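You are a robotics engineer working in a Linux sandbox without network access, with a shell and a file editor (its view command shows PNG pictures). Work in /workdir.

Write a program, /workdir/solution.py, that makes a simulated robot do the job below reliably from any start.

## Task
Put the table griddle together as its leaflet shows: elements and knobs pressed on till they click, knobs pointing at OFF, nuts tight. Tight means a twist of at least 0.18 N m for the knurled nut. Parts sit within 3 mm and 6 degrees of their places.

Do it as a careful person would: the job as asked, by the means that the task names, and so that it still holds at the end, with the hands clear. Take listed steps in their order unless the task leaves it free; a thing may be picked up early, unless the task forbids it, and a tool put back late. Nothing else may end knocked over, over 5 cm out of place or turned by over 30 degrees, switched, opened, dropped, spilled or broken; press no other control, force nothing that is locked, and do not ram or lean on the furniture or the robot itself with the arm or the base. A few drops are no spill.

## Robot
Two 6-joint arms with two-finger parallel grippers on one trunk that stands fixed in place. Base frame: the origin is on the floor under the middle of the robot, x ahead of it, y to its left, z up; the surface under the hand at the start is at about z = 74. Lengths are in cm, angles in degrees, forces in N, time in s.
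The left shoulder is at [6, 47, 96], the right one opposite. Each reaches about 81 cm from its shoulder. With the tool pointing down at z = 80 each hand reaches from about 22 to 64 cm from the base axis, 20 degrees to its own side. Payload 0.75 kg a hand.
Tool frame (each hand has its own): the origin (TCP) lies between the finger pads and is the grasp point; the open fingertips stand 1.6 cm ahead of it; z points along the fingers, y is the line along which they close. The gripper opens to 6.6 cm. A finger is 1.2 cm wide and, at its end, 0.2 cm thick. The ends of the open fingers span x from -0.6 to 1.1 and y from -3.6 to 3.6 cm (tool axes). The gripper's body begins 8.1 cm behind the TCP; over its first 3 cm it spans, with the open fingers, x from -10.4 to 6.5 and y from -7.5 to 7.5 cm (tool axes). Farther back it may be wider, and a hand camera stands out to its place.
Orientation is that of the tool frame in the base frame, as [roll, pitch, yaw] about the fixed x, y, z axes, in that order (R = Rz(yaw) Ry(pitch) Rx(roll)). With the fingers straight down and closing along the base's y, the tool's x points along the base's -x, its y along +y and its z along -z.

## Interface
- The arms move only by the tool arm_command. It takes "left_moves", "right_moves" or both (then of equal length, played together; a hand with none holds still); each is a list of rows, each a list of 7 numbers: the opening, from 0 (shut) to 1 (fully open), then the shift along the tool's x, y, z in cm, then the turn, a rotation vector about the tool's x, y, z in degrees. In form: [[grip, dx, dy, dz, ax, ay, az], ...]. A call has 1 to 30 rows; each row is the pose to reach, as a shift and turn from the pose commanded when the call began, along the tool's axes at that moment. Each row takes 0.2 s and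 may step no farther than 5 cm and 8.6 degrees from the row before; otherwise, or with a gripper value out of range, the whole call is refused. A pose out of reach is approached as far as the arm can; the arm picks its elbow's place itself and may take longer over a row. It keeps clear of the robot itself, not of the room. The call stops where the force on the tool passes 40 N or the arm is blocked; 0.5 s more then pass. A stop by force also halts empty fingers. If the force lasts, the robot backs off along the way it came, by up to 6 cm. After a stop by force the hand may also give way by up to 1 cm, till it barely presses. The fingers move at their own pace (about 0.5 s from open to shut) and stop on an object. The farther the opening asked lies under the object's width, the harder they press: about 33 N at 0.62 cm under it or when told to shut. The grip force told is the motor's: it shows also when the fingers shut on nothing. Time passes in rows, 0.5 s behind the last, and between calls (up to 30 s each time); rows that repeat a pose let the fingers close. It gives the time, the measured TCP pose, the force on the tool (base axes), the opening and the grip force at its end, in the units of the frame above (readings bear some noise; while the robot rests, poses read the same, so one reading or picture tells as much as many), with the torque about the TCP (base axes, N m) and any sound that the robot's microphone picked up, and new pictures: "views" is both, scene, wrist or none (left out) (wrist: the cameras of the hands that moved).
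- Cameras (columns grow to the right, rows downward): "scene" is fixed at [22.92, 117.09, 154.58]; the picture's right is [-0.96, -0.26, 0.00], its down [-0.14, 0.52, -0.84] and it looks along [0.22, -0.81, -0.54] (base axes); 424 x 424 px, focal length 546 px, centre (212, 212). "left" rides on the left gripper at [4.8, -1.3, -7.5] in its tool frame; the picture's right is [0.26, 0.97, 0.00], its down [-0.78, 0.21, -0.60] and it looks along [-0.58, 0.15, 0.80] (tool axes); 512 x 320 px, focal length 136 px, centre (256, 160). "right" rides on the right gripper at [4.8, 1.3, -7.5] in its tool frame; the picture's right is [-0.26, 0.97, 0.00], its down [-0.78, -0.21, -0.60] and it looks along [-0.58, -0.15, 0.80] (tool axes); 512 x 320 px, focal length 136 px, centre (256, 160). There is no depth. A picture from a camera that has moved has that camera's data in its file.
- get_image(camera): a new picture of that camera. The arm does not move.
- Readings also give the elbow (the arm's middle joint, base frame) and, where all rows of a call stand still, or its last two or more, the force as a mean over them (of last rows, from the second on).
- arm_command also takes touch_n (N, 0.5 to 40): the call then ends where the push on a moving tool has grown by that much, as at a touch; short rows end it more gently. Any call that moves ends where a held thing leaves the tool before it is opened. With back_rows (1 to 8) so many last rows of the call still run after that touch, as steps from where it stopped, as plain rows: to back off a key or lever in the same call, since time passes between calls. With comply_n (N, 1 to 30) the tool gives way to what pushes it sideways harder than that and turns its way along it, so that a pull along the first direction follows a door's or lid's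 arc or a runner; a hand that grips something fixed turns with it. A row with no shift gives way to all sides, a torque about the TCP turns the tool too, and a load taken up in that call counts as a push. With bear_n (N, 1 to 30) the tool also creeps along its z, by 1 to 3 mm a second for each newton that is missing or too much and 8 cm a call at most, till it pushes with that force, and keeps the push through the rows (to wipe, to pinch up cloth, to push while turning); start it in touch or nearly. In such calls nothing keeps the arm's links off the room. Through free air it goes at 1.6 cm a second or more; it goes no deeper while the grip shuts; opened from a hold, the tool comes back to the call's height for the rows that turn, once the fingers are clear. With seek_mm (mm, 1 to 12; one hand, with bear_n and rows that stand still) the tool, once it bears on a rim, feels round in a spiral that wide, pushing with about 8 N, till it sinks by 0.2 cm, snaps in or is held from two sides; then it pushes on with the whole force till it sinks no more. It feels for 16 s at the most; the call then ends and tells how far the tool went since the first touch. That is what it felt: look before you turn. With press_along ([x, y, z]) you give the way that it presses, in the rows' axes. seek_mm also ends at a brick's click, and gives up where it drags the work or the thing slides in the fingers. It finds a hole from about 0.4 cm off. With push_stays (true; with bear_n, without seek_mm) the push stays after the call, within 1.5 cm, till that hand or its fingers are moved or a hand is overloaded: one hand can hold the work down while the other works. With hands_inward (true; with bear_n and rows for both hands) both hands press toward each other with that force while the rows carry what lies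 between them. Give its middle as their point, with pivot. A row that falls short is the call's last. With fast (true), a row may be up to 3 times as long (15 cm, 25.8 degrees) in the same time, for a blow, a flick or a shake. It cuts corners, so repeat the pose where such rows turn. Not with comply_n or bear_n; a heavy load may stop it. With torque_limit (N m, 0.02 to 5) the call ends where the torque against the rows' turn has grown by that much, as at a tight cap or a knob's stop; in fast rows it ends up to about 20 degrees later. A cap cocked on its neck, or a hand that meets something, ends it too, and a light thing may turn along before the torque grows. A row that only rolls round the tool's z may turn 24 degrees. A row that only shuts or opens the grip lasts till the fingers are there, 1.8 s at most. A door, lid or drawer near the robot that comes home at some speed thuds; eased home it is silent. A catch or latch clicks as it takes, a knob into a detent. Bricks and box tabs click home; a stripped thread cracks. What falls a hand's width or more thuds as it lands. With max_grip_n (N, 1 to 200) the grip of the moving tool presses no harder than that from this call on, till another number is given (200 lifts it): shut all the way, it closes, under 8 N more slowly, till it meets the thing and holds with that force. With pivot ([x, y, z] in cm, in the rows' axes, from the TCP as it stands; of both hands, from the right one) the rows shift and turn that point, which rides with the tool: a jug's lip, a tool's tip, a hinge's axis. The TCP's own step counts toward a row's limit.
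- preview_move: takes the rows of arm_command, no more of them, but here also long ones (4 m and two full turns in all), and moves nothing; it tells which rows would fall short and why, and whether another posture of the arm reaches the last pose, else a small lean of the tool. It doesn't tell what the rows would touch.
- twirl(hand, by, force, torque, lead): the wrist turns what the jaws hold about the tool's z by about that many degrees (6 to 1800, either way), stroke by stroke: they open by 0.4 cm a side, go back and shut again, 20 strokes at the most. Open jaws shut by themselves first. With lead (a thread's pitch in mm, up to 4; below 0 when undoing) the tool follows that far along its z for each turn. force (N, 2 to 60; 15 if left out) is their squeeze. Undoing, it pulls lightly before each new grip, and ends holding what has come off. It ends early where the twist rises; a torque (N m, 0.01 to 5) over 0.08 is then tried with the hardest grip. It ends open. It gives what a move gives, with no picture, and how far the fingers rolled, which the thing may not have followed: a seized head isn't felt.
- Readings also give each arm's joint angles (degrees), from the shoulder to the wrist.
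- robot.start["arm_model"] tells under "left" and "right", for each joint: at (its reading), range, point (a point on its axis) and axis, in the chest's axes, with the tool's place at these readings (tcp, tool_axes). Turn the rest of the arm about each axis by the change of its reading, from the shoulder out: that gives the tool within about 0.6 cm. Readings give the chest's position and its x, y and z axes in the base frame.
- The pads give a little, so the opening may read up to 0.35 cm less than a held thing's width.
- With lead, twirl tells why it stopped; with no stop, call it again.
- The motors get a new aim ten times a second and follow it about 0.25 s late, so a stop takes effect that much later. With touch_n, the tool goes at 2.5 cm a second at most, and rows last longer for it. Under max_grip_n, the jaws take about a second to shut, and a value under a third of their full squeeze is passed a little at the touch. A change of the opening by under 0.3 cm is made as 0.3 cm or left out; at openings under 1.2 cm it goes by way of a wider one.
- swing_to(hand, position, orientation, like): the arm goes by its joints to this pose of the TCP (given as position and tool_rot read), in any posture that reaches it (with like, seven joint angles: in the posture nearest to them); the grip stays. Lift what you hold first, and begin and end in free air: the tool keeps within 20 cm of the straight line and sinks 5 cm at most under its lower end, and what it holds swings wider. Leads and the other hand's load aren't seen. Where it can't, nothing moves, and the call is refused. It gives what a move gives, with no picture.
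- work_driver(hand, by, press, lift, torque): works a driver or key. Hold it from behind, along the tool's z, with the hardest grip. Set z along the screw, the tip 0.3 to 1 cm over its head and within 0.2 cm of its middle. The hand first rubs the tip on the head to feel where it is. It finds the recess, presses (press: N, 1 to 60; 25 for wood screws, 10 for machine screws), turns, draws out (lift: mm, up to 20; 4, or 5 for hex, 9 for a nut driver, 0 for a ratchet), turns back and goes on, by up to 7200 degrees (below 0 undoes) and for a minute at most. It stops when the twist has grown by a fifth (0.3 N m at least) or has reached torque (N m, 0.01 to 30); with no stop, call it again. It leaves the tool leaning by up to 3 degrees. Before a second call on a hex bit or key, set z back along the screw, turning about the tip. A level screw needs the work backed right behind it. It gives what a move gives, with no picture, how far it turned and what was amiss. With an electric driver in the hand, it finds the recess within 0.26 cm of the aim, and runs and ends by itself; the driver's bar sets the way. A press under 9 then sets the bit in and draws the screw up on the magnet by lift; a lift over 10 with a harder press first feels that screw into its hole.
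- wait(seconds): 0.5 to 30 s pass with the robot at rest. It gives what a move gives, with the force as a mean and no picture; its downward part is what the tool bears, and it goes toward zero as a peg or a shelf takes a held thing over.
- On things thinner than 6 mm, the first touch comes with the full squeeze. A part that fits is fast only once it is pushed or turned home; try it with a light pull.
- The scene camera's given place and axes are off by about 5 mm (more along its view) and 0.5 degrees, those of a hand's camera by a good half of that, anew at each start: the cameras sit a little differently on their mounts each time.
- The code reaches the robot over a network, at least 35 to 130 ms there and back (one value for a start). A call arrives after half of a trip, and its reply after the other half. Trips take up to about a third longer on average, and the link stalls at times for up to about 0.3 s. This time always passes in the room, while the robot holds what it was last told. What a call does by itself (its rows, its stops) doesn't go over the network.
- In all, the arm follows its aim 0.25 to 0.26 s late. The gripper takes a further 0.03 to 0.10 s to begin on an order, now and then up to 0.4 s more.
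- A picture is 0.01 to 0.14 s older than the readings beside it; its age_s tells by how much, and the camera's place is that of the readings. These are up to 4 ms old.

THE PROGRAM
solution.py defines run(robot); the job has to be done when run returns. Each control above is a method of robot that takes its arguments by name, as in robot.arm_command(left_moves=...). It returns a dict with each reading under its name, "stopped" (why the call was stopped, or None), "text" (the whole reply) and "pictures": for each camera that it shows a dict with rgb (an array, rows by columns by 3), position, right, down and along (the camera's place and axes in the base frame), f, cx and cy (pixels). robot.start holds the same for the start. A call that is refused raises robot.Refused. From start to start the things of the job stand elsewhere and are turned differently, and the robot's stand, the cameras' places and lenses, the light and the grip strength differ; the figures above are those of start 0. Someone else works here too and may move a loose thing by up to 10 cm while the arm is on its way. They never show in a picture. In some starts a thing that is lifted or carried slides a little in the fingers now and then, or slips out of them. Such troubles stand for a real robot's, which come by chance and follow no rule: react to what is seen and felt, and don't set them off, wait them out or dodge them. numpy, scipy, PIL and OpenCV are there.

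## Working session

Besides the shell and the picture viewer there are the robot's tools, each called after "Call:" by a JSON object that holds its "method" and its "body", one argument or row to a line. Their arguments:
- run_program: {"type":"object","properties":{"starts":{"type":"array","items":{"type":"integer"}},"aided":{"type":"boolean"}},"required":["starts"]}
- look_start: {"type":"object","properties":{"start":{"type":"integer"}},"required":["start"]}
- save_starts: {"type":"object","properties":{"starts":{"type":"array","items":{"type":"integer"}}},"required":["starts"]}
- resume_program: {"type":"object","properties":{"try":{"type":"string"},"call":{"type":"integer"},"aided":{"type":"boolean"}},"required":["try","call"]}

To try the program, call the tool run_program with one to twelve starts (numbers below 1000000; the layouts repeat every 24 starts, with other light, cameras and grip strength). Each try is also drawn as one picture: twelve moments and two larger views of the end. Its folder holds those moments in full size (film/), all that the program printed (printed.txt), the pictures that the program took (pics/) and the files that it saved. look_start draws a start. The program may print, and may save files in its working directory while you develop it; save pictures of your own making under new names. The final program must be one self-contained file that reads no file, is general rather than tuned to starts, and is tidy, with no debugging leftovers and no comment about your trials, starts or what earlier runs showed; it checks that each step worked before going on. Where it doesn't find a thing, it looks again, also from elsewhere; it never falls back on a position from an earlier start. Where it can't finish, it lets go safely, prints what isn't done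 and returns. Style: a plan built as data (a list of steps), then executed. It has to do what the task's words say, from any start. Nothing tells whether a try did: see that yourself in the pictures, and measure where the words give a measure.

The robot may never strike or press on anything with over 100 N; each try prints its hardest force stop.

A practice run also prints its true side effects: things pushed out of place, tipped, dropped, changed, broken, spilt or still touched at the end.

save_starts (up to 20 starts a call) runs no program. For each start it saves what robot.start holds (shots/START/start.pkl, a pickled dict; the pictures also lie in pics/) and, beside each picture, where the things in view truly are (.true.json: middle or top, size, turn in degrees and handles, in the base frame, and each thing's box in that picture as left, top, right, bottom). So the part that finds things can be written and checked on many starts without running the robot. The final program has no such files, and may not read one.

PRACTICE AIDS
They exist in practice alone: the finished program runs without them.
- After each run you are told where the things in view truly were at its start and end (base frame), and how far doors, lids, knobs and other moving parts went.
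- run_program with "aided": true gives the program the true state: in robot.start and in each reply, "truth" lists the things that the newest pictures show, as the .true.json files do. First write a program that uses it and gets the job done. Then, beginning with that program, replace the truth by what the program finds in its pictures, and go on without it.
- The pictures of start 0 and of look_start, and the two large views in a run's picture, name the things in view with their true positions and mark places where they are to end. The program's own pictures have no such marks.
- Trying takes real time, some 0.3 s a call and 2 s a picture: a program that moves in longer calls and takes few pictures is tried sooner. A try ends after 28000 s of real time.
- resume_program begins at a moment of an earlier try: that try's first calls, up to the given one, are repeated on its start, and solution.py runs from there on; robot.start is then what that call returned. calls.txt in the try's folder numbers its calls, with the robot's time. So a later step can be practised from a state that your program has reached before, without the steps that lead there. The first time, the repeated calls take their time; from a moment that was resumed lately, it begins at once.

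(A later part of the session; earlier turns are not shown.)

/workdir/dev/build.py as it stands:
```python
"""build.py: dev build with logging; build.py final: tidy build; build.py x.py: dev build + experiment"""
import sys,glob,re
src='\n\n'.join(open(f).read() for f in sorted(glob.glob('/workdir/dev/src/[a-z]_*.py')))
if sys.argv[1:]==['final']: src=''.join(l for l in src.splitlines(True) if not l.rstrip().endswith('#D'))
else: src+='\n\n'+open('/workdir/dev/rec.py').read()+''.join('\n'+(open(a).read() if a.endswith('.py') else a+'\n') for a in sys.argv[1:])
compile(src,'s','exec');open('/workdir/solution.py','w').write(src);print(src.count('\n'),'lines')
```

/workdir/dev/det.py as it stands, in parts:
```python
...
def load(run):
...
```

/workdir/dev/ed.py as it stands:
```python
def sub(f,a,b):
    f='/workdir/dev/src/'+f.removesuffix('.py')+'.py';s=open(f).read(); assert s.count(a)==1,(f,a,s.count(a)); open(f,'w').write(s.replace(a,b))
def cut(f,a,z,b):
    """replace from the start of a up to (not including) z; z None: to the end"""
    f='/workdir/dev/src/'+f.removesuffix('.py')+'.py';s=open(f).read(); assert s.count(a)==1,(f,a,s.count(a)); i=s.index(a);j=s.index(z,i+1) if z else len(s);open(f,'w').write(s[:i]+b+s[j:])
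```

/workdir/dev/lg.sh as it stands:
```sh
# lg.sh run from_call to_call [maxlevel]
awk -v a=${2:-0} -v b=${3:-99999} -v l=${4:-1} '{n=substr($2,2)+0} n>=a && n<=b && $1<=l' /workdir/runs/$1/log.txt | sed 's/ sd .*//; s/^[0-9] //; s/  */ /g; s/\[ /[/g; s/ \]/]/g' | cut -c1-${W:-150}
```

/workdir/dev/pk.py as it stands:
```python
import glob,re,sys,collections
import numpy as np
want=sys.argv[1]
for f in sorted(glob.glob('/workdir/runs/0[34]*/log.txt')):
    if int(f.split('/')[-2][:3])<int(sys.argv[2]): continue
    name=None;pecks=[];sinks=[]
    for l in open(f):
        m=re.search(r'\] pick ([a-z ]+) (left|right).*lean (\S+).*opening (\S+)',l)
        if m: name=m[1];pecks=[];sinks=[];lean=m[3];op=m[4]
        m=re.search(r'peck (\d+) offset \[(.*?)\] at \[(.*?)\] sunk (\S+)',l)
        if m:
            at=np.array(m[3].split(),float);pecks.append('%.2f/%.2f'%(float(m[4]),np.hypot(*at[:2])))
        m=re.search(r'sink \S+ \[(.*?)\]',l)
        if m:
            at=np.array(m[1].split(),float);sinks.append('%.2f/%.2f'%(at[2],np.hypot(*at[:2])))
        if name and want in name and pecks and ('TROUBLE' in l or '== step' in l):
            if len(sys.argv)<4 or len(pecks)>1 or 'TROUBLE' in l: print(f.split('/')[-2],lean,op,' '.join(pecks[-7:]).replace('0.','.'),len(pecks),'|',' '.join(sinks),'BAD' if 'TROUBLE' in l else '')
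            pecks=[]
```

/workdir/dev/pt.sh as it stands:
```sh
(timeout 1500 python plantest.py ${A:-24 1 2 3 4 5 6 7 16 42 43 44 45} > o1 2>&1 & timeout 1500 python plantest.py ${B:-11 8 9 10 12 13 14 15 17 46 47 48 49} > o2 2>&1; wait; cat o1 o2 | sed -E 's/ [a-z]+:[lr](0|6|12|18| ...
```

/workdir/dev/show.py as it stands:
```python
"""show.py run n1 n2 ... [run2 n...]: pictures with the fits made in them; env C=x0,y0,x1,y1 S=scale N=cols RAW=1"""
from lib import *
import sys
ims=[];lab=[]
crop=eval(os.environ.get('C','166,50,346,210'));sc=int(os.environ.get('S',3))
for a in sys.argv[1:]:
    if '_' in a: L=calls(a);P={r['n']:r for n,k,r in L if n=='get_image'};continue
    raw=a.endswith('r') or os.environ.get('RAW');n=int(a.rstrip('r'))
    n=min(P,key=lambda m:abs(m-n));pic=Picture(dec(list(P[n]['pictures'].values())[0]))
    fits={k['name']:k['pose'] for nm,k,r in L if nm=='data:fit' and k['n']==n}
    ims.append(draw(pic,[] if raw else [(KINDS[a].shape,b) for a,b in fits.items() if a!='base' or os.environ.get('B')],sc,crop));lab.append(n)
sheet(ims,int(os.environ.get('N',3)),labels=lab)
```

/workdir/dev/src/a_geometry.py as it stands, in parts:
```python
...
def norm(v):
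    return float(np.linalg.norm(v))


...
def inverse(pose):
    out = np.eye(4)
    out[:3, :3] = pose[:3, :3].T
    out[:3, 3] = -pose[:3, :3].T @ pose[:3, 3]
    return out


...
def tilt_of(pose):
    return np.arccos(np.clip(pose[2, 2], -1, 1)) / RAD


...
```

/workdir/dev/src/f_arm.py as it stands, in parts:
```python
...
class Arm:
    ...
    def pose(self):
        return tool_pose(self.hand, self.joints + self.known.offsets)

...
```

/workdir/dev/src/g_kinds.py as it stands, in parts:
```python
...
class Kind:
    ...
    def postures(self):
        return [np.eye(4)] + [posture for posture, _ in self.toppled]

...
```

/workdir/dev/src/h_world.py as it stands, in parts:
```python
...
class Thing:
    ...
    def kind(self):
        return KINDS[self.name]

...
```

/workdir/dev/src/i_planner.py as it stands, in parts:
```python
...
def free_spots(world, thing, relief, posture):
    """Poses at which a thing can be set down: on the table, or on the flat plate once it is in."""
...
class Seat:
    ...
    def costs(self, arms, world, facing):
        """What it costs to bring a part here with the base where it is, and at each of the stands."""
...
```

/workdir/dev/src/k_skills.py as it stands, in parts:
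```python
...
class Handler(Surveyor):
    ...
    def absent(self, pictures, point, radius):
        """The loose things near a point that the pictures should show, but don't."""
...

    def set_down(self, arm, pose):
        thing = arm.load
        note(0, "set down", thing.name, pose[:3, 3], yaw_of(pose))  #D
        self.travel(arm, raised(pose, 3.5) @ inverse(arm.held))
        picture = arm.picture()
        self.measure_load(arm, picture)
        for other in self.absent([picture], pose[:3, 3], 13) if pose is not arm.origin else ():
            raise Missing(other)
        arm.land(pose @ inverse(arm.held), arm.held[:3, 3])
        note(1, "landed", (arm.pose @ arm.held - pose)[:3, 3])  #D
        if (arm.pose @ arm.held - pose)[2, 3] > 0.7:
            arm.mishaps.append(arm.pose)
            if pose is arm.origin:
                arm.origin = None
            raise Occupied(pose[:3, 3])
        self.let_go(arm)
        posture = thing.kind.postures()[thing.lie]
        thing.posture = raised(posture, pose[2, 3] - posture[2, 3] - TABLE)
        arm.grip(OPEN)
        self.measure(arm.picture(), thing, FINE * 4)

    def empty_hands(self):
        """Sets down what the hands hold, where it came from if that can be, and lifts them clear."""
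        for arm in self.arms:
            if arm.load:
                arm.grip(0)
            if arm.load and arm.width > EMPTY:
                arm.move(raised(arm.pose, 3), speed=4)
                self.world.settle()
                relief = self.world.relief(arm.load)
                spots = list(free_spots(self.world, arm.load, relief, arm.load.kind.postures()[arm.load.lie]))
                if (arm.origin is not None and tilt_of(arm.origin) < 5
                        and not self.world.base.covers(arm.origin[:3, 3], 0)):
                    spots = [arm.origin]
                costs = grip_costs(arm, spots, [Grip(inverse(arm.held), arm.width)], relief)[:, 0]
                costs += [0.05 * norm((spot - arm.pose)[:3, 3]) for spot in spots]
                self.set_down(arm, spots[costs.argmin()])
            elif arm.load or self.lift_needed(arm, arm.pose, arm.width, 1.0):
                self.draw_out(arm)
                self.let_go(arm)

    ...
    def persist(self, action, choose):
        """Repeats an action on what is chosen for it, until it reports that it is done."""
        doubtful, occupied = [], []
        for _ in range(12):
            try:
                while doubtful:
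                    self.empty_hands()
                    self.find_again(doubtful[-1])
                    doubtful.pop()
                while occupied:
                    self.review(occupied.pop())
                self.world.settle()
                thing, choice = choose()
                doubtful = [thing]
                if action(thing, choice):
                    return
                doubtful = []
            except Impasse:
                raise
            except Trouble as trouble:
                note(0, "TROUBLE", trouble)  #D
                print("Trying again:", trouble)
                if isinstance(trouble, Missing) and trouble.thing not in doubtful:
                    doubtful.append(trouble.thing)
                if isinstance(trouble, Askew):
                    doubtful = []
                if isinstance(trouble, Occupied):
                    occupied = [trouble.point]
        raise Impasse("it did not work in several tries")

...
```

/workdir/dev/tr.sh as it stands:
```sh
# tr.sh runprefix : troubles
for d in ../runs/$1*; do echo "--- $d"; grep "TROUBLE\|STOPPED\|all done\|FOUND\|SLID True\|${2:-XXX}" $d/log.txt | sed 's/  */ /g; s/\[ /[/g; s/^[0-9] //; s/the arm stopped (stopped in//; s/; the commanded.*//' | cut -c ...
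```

View /workdir/v/a.png

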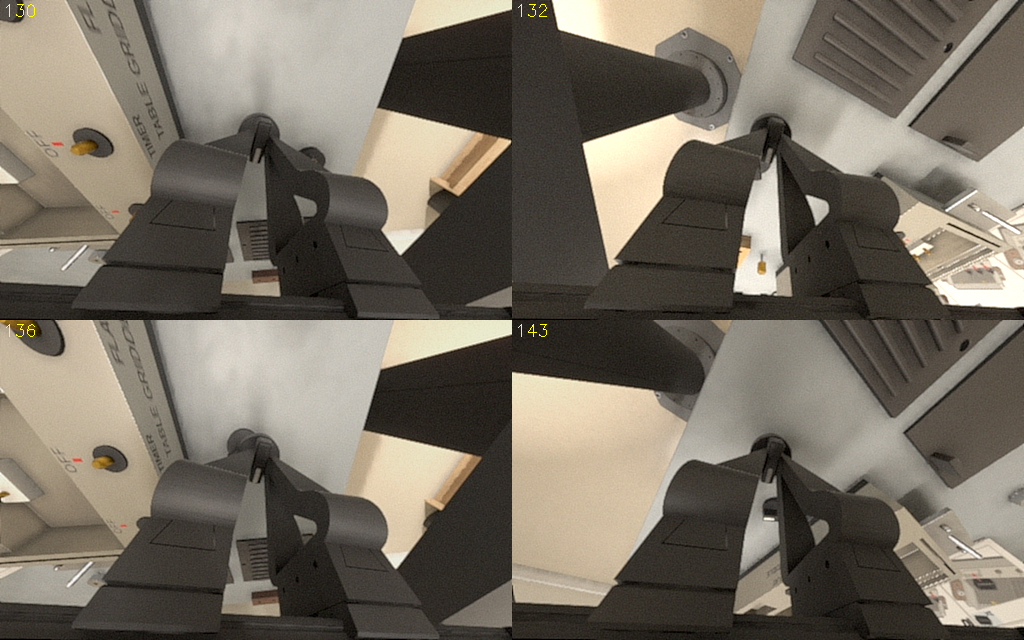

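```bash
cd /workdir/dev; cat > e.py <<'EOF'
from ed import *
sub('k_skills','''    def set_down(self, arm, pose):
''','''    def set_down(self, arm, pose, radius=13):
        """Sets the load down, unless a thing within a radius of the spot has been moved."""
''')
sub('k_skills','self.absent([picture], pose[:3, 3], 13) if pose is not arm.origin else ():','self.absent([picture], pose[:3, 3], radius):')
sub('k_skills','self.set_down(arm, spots[costs.argmin()])','self.set_down(arm, spots[costs.argmin()], 0)')
EOF
python e.py; grep -n "mishaps" src/i_planner.py -B2 -A4; W=150 sh lg.sh 048_start130 326 375 2 | grep -v "candidates\|measure base"; W=150 sh lg.sh 048_start130 618 700 1 | grep -v "candidates\|measure base" | cut -c1-130
```

```text
25-    margin[near] = np.minimum(margin[near], 12 * (trunk_gap(arm.hand, joints[near]) - 0.9))
26-    cost = 4 * np.exp(-np.abs(margin) / 5) + (joints[..., 5] / 220) ** 2
27:    for pose in arm.mishaps:
28-        cost += 3 * (np.abs((tools - pose) * (5, 5, 5, 0.5)).max(axis=(-1, -2)) < 1)
29-    return np.where(margin > 0, cost, np.inf)
30-
31-
[326 572s] rub [-0.01 -0.07 0.24 -0.11 0.48 0.03] [0.8 1.5 6.3]
[328 576s] sink 3 [0.04 -0.19 0.24 -0.12 0.39 0.07] drop 0 [4.7 6.3 9.8]
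[330 581s] sink 3.5 [0.01 -0.24 0.22 -0.22 0.55 -0.02] drop 0 [4.7 8.3 9.9]
[332 586s] sink 5 [0.04 -0.46 0.21 -0.64 0.7 0.19] drop 0 [1.3 2.5 10.2]
[333 586s] SLID False 0.55 0.58 3.43 [0.13 0.16 -0.33 2.07 2.07 -0.23] knocked
[333 586s] measure ceramic rest q 0.55 share 0.67 surprise 1.92 [0.07 0.02 0.12 0.62 1.77 0.16]
[338 592s] CHECK ceramic rest seated 0.61 astray 0.79 share 0.8 [-0.51 -0.06 0.07] [-3.92 3.71 0.39] False
[340 595s] CHECK ceramic rest seated 0.65 astray 0.83 share 0.82 [-0.54 -0.11 -0.03] [-2.43 3.61 0.41] False
[342 599s] CHECK ceramic rest seated 0.75 astray 0.85 share 0.81 [-0.54 -0.03 -0.03] [-1.56 3.43 0.08] False
[344 605s] CHECK ceramic rest seated 0.6 astray 0.69 share 0.84 [-0.62 -0.05 0.13] [-1.19 4.09 0.61] False
[344 605s] TROUBLE the ceramic rest does not sit right
[351 621s] FOUND at once ceramic rest [33.09 13.27 76.51] 4.85
[351 621s] choose 0.34 [(7.0, 'left'), (12.6, 'left')]
[351 621s] pick ceramic rest left [33.09 13.27 76.51] lean 6.0 skew None opening 2.7 [-54.57 31.62 99.57 4.19 45.77 35.02]
[353 627s] measure ceramic rest q 0.78 share 0.99 surprise 2.06 [-0.09 0.05 -0.23 5.64 5.89 0.2]
[355 629s] measure ceramic rest q 0.73 share 0.89 surprise 0.63 [-0.01 0.08 0.04 -0.01 0.03 0.2]
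[358 644s] SAID arm_command stopped in row 18 (left hand): the force on the tool passed its limit at 41 N (the readings are from after the stop); the 
[358 644s] TROUBLE the arm stopped (stopped in row 18 (left hand): the force on the tool passed its limit at 41 N (the readings are from after the sto
[368 659s] FOUND at once ceramic rest [33.08 13.22 76.28] 3.28
[368 659s] choose 0.67 [(8.3, 'left'), (14.1, 'left')]
[368 659s] pick ceramic rest left [33.08 13.22 76.28] lean 6.0 skew None opening 2.7 [-53.15 32.36 98.58 1.34 47.71 -141.68]
[371 669s] measure ceramic rest q 0.79 share 0.87 surprise 0.64 [-0.07 0.01 0.16 0.05 0.4 0.33]
[373 672s] measure ceramic rest q 0.74 share 0.93 surprise 1.5 [-0.09 0.01 0.18 0.14 -0.18 -0.19]
[619 1135s] CHECK lock pin seated 0.76 astray 0.79 share 0.71 [0.03 -0.07 0.1] [-1.51 1.09 -1.15] True
[619 1135s] == step 11 cpu 112.99
[619 1135s] choose 0.14 [(0.4, 'right')]
[619 1135s] pick lock pin right [54.15 -15.01 74.] lean 6.0 skew None opening 2.86 [32.49 54.5 56.98 -1.16 66.3 12.2]
[626 1150s] gripped 0.0 of 1.56 [-0.13 0.17 -0.19 -0.25 -0.39 -0.04]
[626 1150s] TROUBLE the fingers missed the lock pin
[641 1177s] examine [(0.66, 54.9, -16.0, 74.8, 90), (0.61, 54.9, -15.9, 74.6, 90), (0.51, 55.1, -16.4, 75.3, 180), (0.44, 55.3, -1
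[641 1177s] FOUND lock pin [53.91 -14.4 74.76] 89.99 
[641 1177s] choose 0.14 [(inf, None), (15.3, 'right')]
[641 1177s] pick lock pin right [53.91 -14.4 74.78] lean 90.0 skew None opening 2.86 [30.33 61.88 45.83 0.46 75.89 -93.27]
[649 1198s] gripped 1.46 of 1.56 [-0. 0.12 0.18 -0.2 -0.2 0.11]
[651 1200s] set down lock pin [43.92 -6.47 80.58] -175.79
[656 1210s] landed [-0.04 0.07 0.25]
[661 1215s] choose 0.14 [(8.7, 'right'), (10.0, 'left')]
[661 1215s] pick lock pin right [43.98 -6.42 80.58] lean 54.0 skew None opening 2.86 [58.04 35.99 92.83 -48.27 43.86 88.87]
[667 1226s] gripped 1.47 of 1.56 [-0.15 -0.03 -0.11 -0.25 -0.1 -0.19]
[674 1240s] peck 0 offset [0. 0.] at [0.2 0.3 2.08 0.32 0.21 -0.37] sunk -0.38 of 0.62
[675 1244s] peck 1 offset [-0.05 0.05] at [0.44 0.12 2.22 0.71 -0.52 -0.58] sunk -0.52 of 0.6
[676 1247s] peck 2 offset [0.01 -0.1] at [0.23 -0.08 2.2 0.38 -0.11 -0.74] sunk -0.5 of 0.58
[677 1250s] peck 3 offset [0.08 0.1] at [0.32 -0.06 2.22 0.31 0.61 -1.09] sunk -0.52 of 0.56
[678 1254s] peck 4 offset [-0.14 -0.03] at [-0.17 -0.05 2.16 0.3 0.1 -0.61] sunk -0.46 of 0.54
[681 1260s] peck 5 offset [0.14 -0.09] at [0.26 -0.16 2.24 0.51 -0.29 -0.75] sunk -0.54 of 0.52
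[682 1264s] peck 6 offset [-0.05 0.17] at [-0.06 0.28 2.21 0.52 -0.3 -0.75] sunk -0.51 of 0.5
[683 1267s] peck 7 offset [-0.09 -0.17] at [-0.03 -0.12 2.26 0.47 -0.19 -0.68] sunk -0.56 of 0.48
[684 1271s] peck 8 offset [0.19 0.07] at [0.34 -0.07 2.23 0.43 0.07 -1.19] sunk -0.53 of 0.46
[685 1274s] peck 9 offset [-0.2 0.08] at [-0.23 0.18 2.21 0.5 -0.29 -0.55] sunk -0.51 of 0.44
[688 1281s] peck 10 offset [0.1 -0.21] at [0.05 -0.12 2.11 0.36 0.25 -0.97] sunk -0.41 of 0.42
[689 1284s] peck 11 offset [0.07 0.23] at [-0.1 0.13 2.02 0.13 0.41 -0.85] sunk -0.32 of 0.4
[690 1288s] peck 12 offset [-0.22 -0.13] at [-0.25 -0.07 2.08 0.32 -0.5 -0.61] sunk -0.38 of 0.38
[691 1291s] peck 13 offset [0.25 -0.06] at [0.32 -0.19 2.09 0.06 0.78 -1.59] sunk -0.39 of 0.36
[692 1294s] peck 14 offset [-0.16 0.22] at [-0.21 0.28 2. 0.3 -0.34 -0.58] sunk -0.3 of 0.34
[695 1301s] peck 15 offset [-0.04 -0.28] at [-0.18 -0.24 2.1 0.21 0.04 -0.62] sunk -0.4 of 0.32
[696 1304s] peck 16 offset [0.22 0.19] at [0.16 0.21 1.97 -0.03 0.46 -1.21] sunk -0.27 of 0.3
[697 1308s] peck 17 offset [-0.3 0.01] at [-0.3 0.11 2.02 0.25 -0.07 -0.68] sunk -0.32 of 0.28
[698 1311s] peck 18 offset [0.22 -0.22] at [0.34 -0.22 2.16 0.52 -0.27 -0.7] sunk -0.46 of 0.26
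[699 1315s] peck 19 offset [-0.01 0.31] at [-0.08 0.2 2. 0.13 0.52 -0.8] sunk -0.3 of 0.24
[699 1315s] TROUBLE the lock pin did not go in
```

```bash
cd /workdir/dev; W=150 sh lg.sh 048_start130 620 627 3; W=150 sh lg.sh 048_start130 356 358 3 | cut -c1-150; W=150 sh lg.sh 048_start130 300 325 2 | grep -v "candid\|base"; S=2 N=3 python show.py 048_start130 621 623 641 355 321 333
```

```text
[622 1144s] measure lock pin q 0.66 share 1.0 surprise 0.97 [-0.02 0.03 -0.18 0.01 0.03 1.53]
[623 1146s] approach [-0.04 0.12 0.2 0.04 0.15 -0.21] lag [-0.3 0.18 1.47 0.07 -0.59 -0.44] F [2.1 0.7 2.1]
[624 1146s] measure lock pin q 0.74 share 1.0 surprise 1.41 [0.03 0.04 -0.16 0.09 0.05 -0.23]
[625 1149s] approach [0.09 0.1 0.15 0.06 -0.3 0.05] lag [-0.32 0.26 1.29 0.46 -0.08 -0.34] F [-3.8 -1.6 2.5]
[626 1150s] gripped 0.0 of 1.56 [-0.13 0.17 -0.19 -0.25 -0.39 -0.04]
[626 1150s] TROUBLE the fingers missed the lock pin
[356 635s] approach [-0.19 0.03 -0.34 0.59 0.22 -0.01] lag [0.4 -0.28 0.38 -0.17 -0.17 0.31] F [3. 0.5 7.9]
[357 640s] approach [-0.3 -0.05 -0.37 0.49 0.23 -0.11] lag [0.55 -0.36 0.32 -0.15 -0.06 0.37] F [2.5 0.8 9.2]
[358 644s] SAID arm_command stopped in row 18 (left hand): the force on the tool passed its limit at 41 N (the readings are from after the stop); the 
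[358 644s] TROUBLE the arm stopped (stopped in row 18 (left hand): the force on the tool passed its limit at 41 N (the readings are from after the sto
[301 508s] measure ceramic rest q 0.79 share 0.84 surprise 1.37 [-0.05 -0.09 -0.15 -0.4 -0.13 -0.34]
[303 510s] measure ceramic rest q 0.74 share 1.0 surprise 1.86 [0.07 0.03 -0.13 0.13 -0.56 0.2]
[306 518s] gripped 1.27 of 1.4 [0.13 0.08 0.03 0.05 0.13 -0.2]
[308 520s] measure ceramic rest q 0.64 share 0.69 surprise 1.34 [0.12 -0. -0.01 -0.54 -1.13 -0.]
[310 527s] measure ceramic rest q 0.6 share 0.7 surprise 1.68 [0.14 -0.01 -0.02 0.39 -1.6 -0.39]
[312 530s] measure ceramic rest q 0.61 share 0.7 surprise 1.01 [0.09 0.01 0. 0.4 -0.48 -0.09]
[313 534s] peck 0 offset [0. 0.] at [0.06 0.15 0.35 0.44 -0.44 0.27] sunk 0.25 of 0.42
[314 537s] peck 1 offset [-0.08 0.07] at [0.04 0.11 0.33 0.51 -0.12 0.29] sunk 0.27 of 0.4
[315 541s] peck 2 offset [0.01 -0.15] at [0.01 -0.21 0.32 0.2 0.03 0.2] sunk 0.28 of 0.38
[316 544s] peck 3 offset [0.11 0.15] at [0.22 0.21 0.4 0.64 -0.35 0.03] sunk 0.2 of 0.36
[317 548s] peck 4 offset [-0.21 -0.04] at [0.03 -0.1 0.36 0.43 -0.45 0.07] sunk 0.24 of 0.34
[319 550s] measure ceramic rest q 0.6 share 0.7 surprise 1.07 [0.07 0. 0.04 0.26 0.52 -0.03]
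[320 554s] peck 5 offset [0.2 -0.13] at [0.02 -0.25 0.29 0.16 0.05 0.13] sunk 0.31 of 0.32
[321 558s] peck 6 offset [-0.07 0.26] at [-0.02 0.44 0.37 0.53 -0.14 0.08] sunk 0.23 of 0.3
[322 561s] peck 7 offset [-0.13 -0.25] at [0.03 -0.27 0.32 0.48 -0.35 -0.05] sunk 0.28 of 0.29
[323 565s] peck 8 offset [0.29 0.1] at [0.03 -0.06 0.23 -0.1 0.15 0.1] sunk 0.37 of 0.28
```

View /workdir/v/a.png

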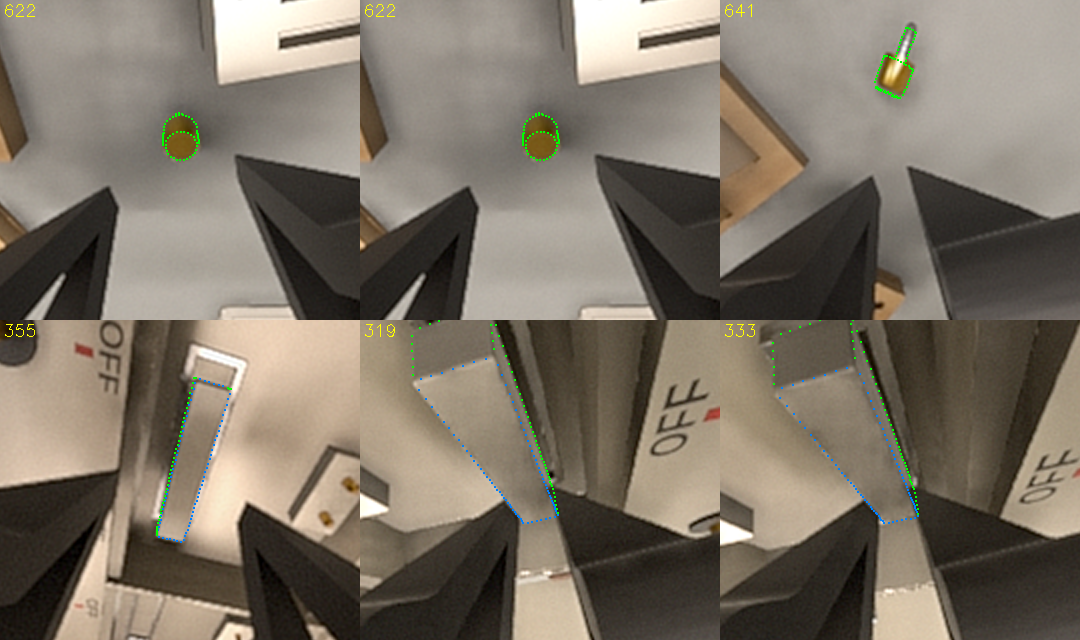

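```bash
cd /workdir/dev; python pk.py cup 48; cat film.py; cat > ends.py <<'EOF'
import sys,glob,cv2,numpy as np
ims=[]
for d in sorted(sum([glob.glob('/workdir/runs/%s_start*'%a) for a in sys.argv[1:]],[])):
    f=sorted(glob.glob(d+'/film/*'))
    im=cv2.imread(f[11]);h,w=im.shape[:2];s=330/w
    im=cv2.resize(im,None,fx=s,fy=s,interpolation=cv2.INTER_AREA);cv2.putText(im,d.split('start')[1],(4,18),0,.6,(0,255,255),2);ims.append(im)
while len(ims)%4: ims.append(0*ims[0])
cv2.imwrite('/workdir/v/a.png',np.vstack([np.hstack(ims[i:i+4]) for i in range(0,len(ims),4)]));print(f[-4:],h,w)
EOF
python ends.py 048
```

```text
048_start125 0.0 6.5 .71/.06 1 | -0.13/0.09 
048_start126 6.0 6.5 .73/.04 1 | -0.09/0.10 
048_start127 6.0 6.5 .73/.16 1 | -0.10/0.14 
048_start128 6.0 6.5 .14/.11 .61/.02 2 | -0.09/0.02 
048_start129 6.0 6.5 .71/.16 1 | -0.14/0.14 
048_start130 30.0 4.7 -.27/.36 -.28/.17 .55/.18 3 | 0.20/0.21 0.16/0.23 
048_start131 6.0 6.5 .12/.21 .59/.06 2 | -0.09/0.07 
048_start132 12.0 6.5 .66/.11 1 | -0.14/0.15 
048_start133 6.0 6.5 .67/.10 1 | -0.10/0.08 
048_start134 6.0 6.5 .18/.08 .18/.09 .17/.08 .75/.10 4 | -0.16/0.07 
048_start136 6.0 6.5 .65/.08 1 | -0.15/0.02 
import sys,glob
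from PIL import Image, ImageDraw
f=sorted(glob.glob(f'/workdir/runs/{sys.argv[1]}/film/*'));ks=[int(a) for a in sys.argv[2:]] or range(12)
o=Image.new('RGB',(400*min(4,len(ks)),400*((len(ks)+3)//4)))
for k,i in enumerate(ks):
    im=Image.open(f[i]).crop((120,0,520,400));ImageDraw.Draw(im).text((4,4),f[i].split('/')[-1],fill='yellow');o.paste(im,(400*(k%4),400*(k//4)))
o.save('/workdir/v/a.png')
['/workdir/runs/048_start136/film/08_1042s.png', '/workdir/runs/048_start136/film/09_1283s.png', '/workdir/runs/048_start136/film/10_1505s.png', '/workdir/runs/048_start136/film/11_1822s.png'] 400 640
```

View /workdir/v/a.png

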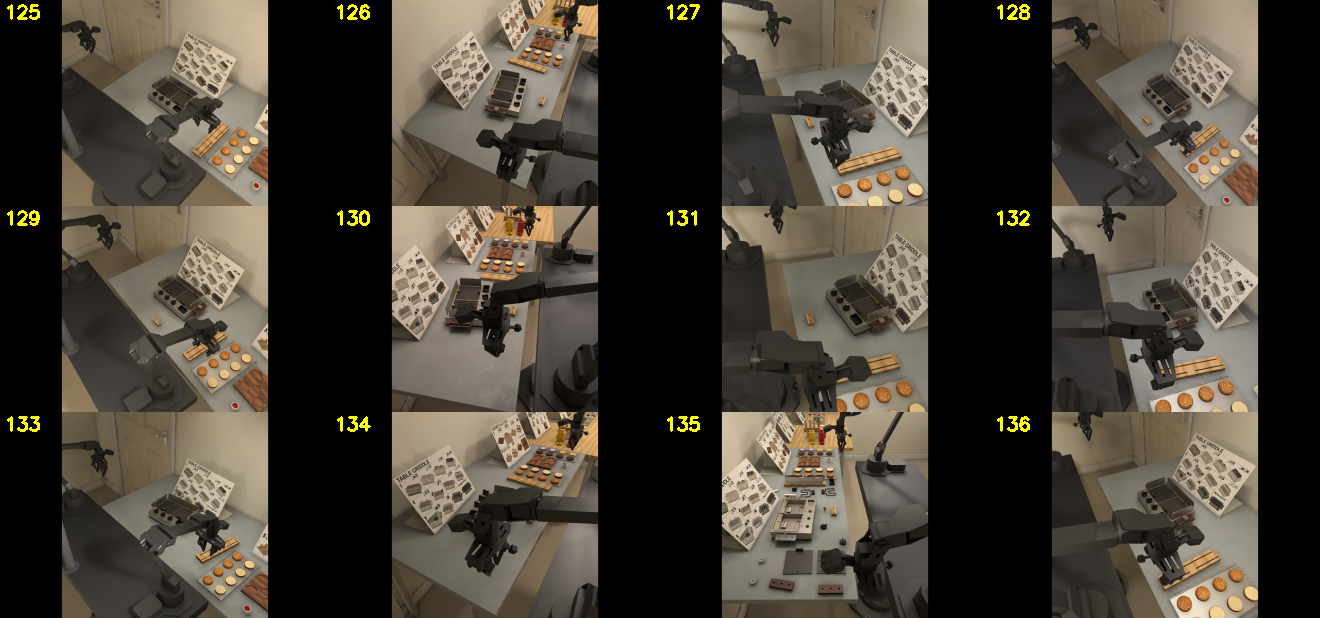

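```bash
cd /workdir/dev; grep "== step 1 " ../runs/048_start135/log.txt; python build.py "RESUME='/workdir/runs/048_start135/state_1.pkl'" LAST=2
```

```text
0 [74 106s] == step 1 cpu 37.59
3112 lines
```

Call:
{"method": "resume_program", "body": {
  "try": "048_start135",
  "call": 74
}}

```text
start 135: the program ran to its end; ended at 488 s after 209 calls; force stops 0; side effects: tg pin block was pushed out of place; picture: runs/049_start135/film.png
truly, at the start (base frame, cm): griddle base middle [56.2, -4.3, 77.5], turned -93.0 degrees; long splash guard middle [54.4, -41.1, 77.7], turned 1.0 degrees; grease cup middle [37.4, -23.1, 75.4], turned 26.0 degrees; ceramic rest middle [62.9, -28.9, 74.6], turned 0.0 degrees; ribbed plate middle [37.9, 22.3, 75.3], turned -91.0 degrees; lock pin middle [40.6, -13.2, 75.5], turned -161.0 degrees; side handle middle [38.4, 35.8, 74.7], turned -90.0 degrees; short splash guard middle [46.7, -44.4, 77.7], turned 1.0 degrees; ceramic rest middle [74.6, -32.8, 74.6], turned 34.0 degrees; flat plate middle [52.3, 22.4, 75.3], turned 1.0 degrees; side handle middle [57.8, 33.6, 74.7], turned -100.0 degrees; short splash guard middle [62.1, -44.3, 77.7], turned 1.0 degrees; heating element middle [38.2, -32.9, 74.7], turned -83.0 degrees; knurled nut middle [69.5, 32.3, 74.6], turned 121.0 degrees; heating element middle [52.0, -31.7, 74.7], turned 94.0 degrees; knurled nut middle [68.7, 22.0, 74.6], turned -174.0 degrees
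truly, at the end (base frame, cm): griddle base middle [40.1, -8.8, 77.5], turned -90.0 degrees; long splash guard middle [54.4, -41.1, 77.7], turned 1.0 degrees; grease cup middle [35.6, -43.9, 75.4], turned -83.0 degrees; ceramic rest middle [62.9, -28.9, 74.6], turned 0.0 degrees; ribbed plate middle [37.9, 22.3, 75.3], turned -91.0 degrees; lock pin middle [30.8, -26.9, 75.5], turned -132.0 degrees; side handle middle [38.4, 35.8, 74.7], turned -90.0 degrees; short splash guard middle [46.7, -44.4, 77.7], turned 1.0 degrees; ceramic rest middle [74.6, -32.8, 74.6], turned 34.0 degrees; flat plate middle [52.3, 22.4, 75.3], turned 1.0 degrees; lock pin middle [64.1, -25.2, 75.5], turned -39.0 degrees; side handle middle [57.8, 33.6, 74.7], turned -100.0 degrees; short splash guard middle [62.1, -44.3, 77.7], turned 1.0 degrees; heating element middle [38.2, -32.9, 74.7], turned -83.0 degrees; knurled nut middle [69.5, 32.3, 74.6], turned 121.0 degrees; heating element middle [52.0, -31.7, 74.7], turned 94.0 degrees
Trying again: the knob is not seen where it should be
```

```bash
cd /workdir/dev; cat > e.py <<'EOF'
from ed import *
sub('k_skills','''            arm.mishaps.append(arm.pose)
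            if pose is arm.origin:
                arm.origin = None
''','''            arm.mishaps.append(pose @ inverse(arm.held))
''')
sub('k_skills','''    def empty_hands(self):
        """Sets down what the hands hold, where it came from if that can be, and lifts them clear."""
''','''    def empty_hands(self, occupied=()):
        """Sets down what the hands hold, where it came from if that can be, and lifts them clear."""
        def is_free(spot):
            return all(norm(spot[:3, 3] - point) > 5 for point in occupied)

''')
sub('k_skills','''                spots = list(free_spots(self.world, arm.load, relief, arm.load.kind.postures()[arm.load.lie]))
                if (arm.origin is not None and tilt_of(arm.origin) < 5
''','''                posture = arm.load.kind.postures()[arm.load.lie]
                spots = list(filter(is_free, free_spots(self.world, arm.load, relief, posture)))
                if (arm.origin is not None and tilt_of(arm.origin) < 5 and (is_free(arm.origin) or not spots)
''')
sub('k_skills','''                    self.empty_hands()
                    self.find_again''','''                    self.empty_hands(occupied)
                    self.find_again''')
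sub('k_skills','occupied = [trouble.point]','occupied.append(trouble.point)')
EOF
python e.py; python build.py final; python lint.py; python build.py; grep -n "def free_spots" -A26 src/i_planner.py; W=150 sh tr.sh 049; A="4" B="11" sh pt.sh
```

```text
2970 lines
long []
unused globals ['run']
unused local review {'point'}
stored only set()
['print("Trying again:", trouble)', 'print("Trying again:", trouble)', 'print(f"Stopped, because {trouble}. Not done:", "; ".join(step[0] for step in plan))']
3110 lines
78:def free_spots(world, thing, relief, posture):
79-    """Poses at which a thing can be set down: on the table, or on the flat plate once it is in."""
80-    rng = np.random.default_rng(0)
81-    outline = carry(posture, thing.kind.shape.samples[::2, :3]) * LEVEL
82-    spots = np.array([flat_pose(x, y, TABLE, rng.uniform(0, 360))
83-                      for x in np.arange(23, 72, 1.2) for y in np.arange(-56, 56, 1.2)])
84-    spots = spots[world.in_work_area(carry(spots, outline), 1.8).all(axis=1)
85-                  & (relief.depth(spots, outline, 2.25) < 0.05)]
86-    flat, ribbed = (world.named(name)[0] for name in ("flat plate", "ribbed plate"))
87-    if flat.seat is not None:
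88-        upper = np.array([flat.pose @ flat_pose(x, y, DECK - LEDGE, rng.uniform(0, 360))
89-                          for x in np.arange(-5, 5.1, 0.25) for y in np.arange(-3, 4.1, 0.7)])
90-        spots = np.concatenate([spots, upper[~ribbed.covers(carry(upper, outline), 0).any(axis=1)
91-                                             & (relief.depth(upper, outline, 1.0) < 0.5)]])
92-    return spots @ posture
93-
94-
95-def cramped_grips(thing):
96-    """Grips for a thing that has come to lie where room is short: narrow, shallow, or across its slant."""
97-    grips = [Grip(shift(*higher * thing.pose[2, :3]) @ grip.pose, grip.width, grip.cost + 8 + 10 * higher, TIGHT)
98-             for grip in thing.kind.grips(posture=thing.lie) for higher in (0, 0.25) if thing.home is not None]
99-    rolls = range(-36, 37, 12) if thing.posture is None else (0,)
100-    return [grip.skewed(np.cross(grip.pose[:3, 1], thing.kind.postures()[thing.lie][2, :3]), roll, abs(roll) / 80)
101-            for grip in grips for roll in rolls]
102-
103-
104-def easiest_grips(arms, world, thing, poses):
--- ../runs/049_start135
[128 216s] TROUBLE the knob is not seen where it should be
[152 260s] FOUND knob [31.7 5.7 73.97] 0.06 
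[164 287s] FOUND knob [39.05 0.73 73.93] 0.03 
 1 4 (52,10,-92) cpu 31 picks 31 BASE2(39,3,-65) heati:r36 BASE2(34,-6,-90) knurl:l30->(37,-8^) BASE2(55,3,-80) 
 1 11 (58,6,-88) cpu 31 picks 33 BASE2(44,4,-110) BASE2(39,-9,-90) flat:l36 side:l36s->(41,-15^) knurl:l30->(46,15) knurl:l36->(39,-10^) greas:r30s->(40,-16^) BASE2(61,1,-76) 
```

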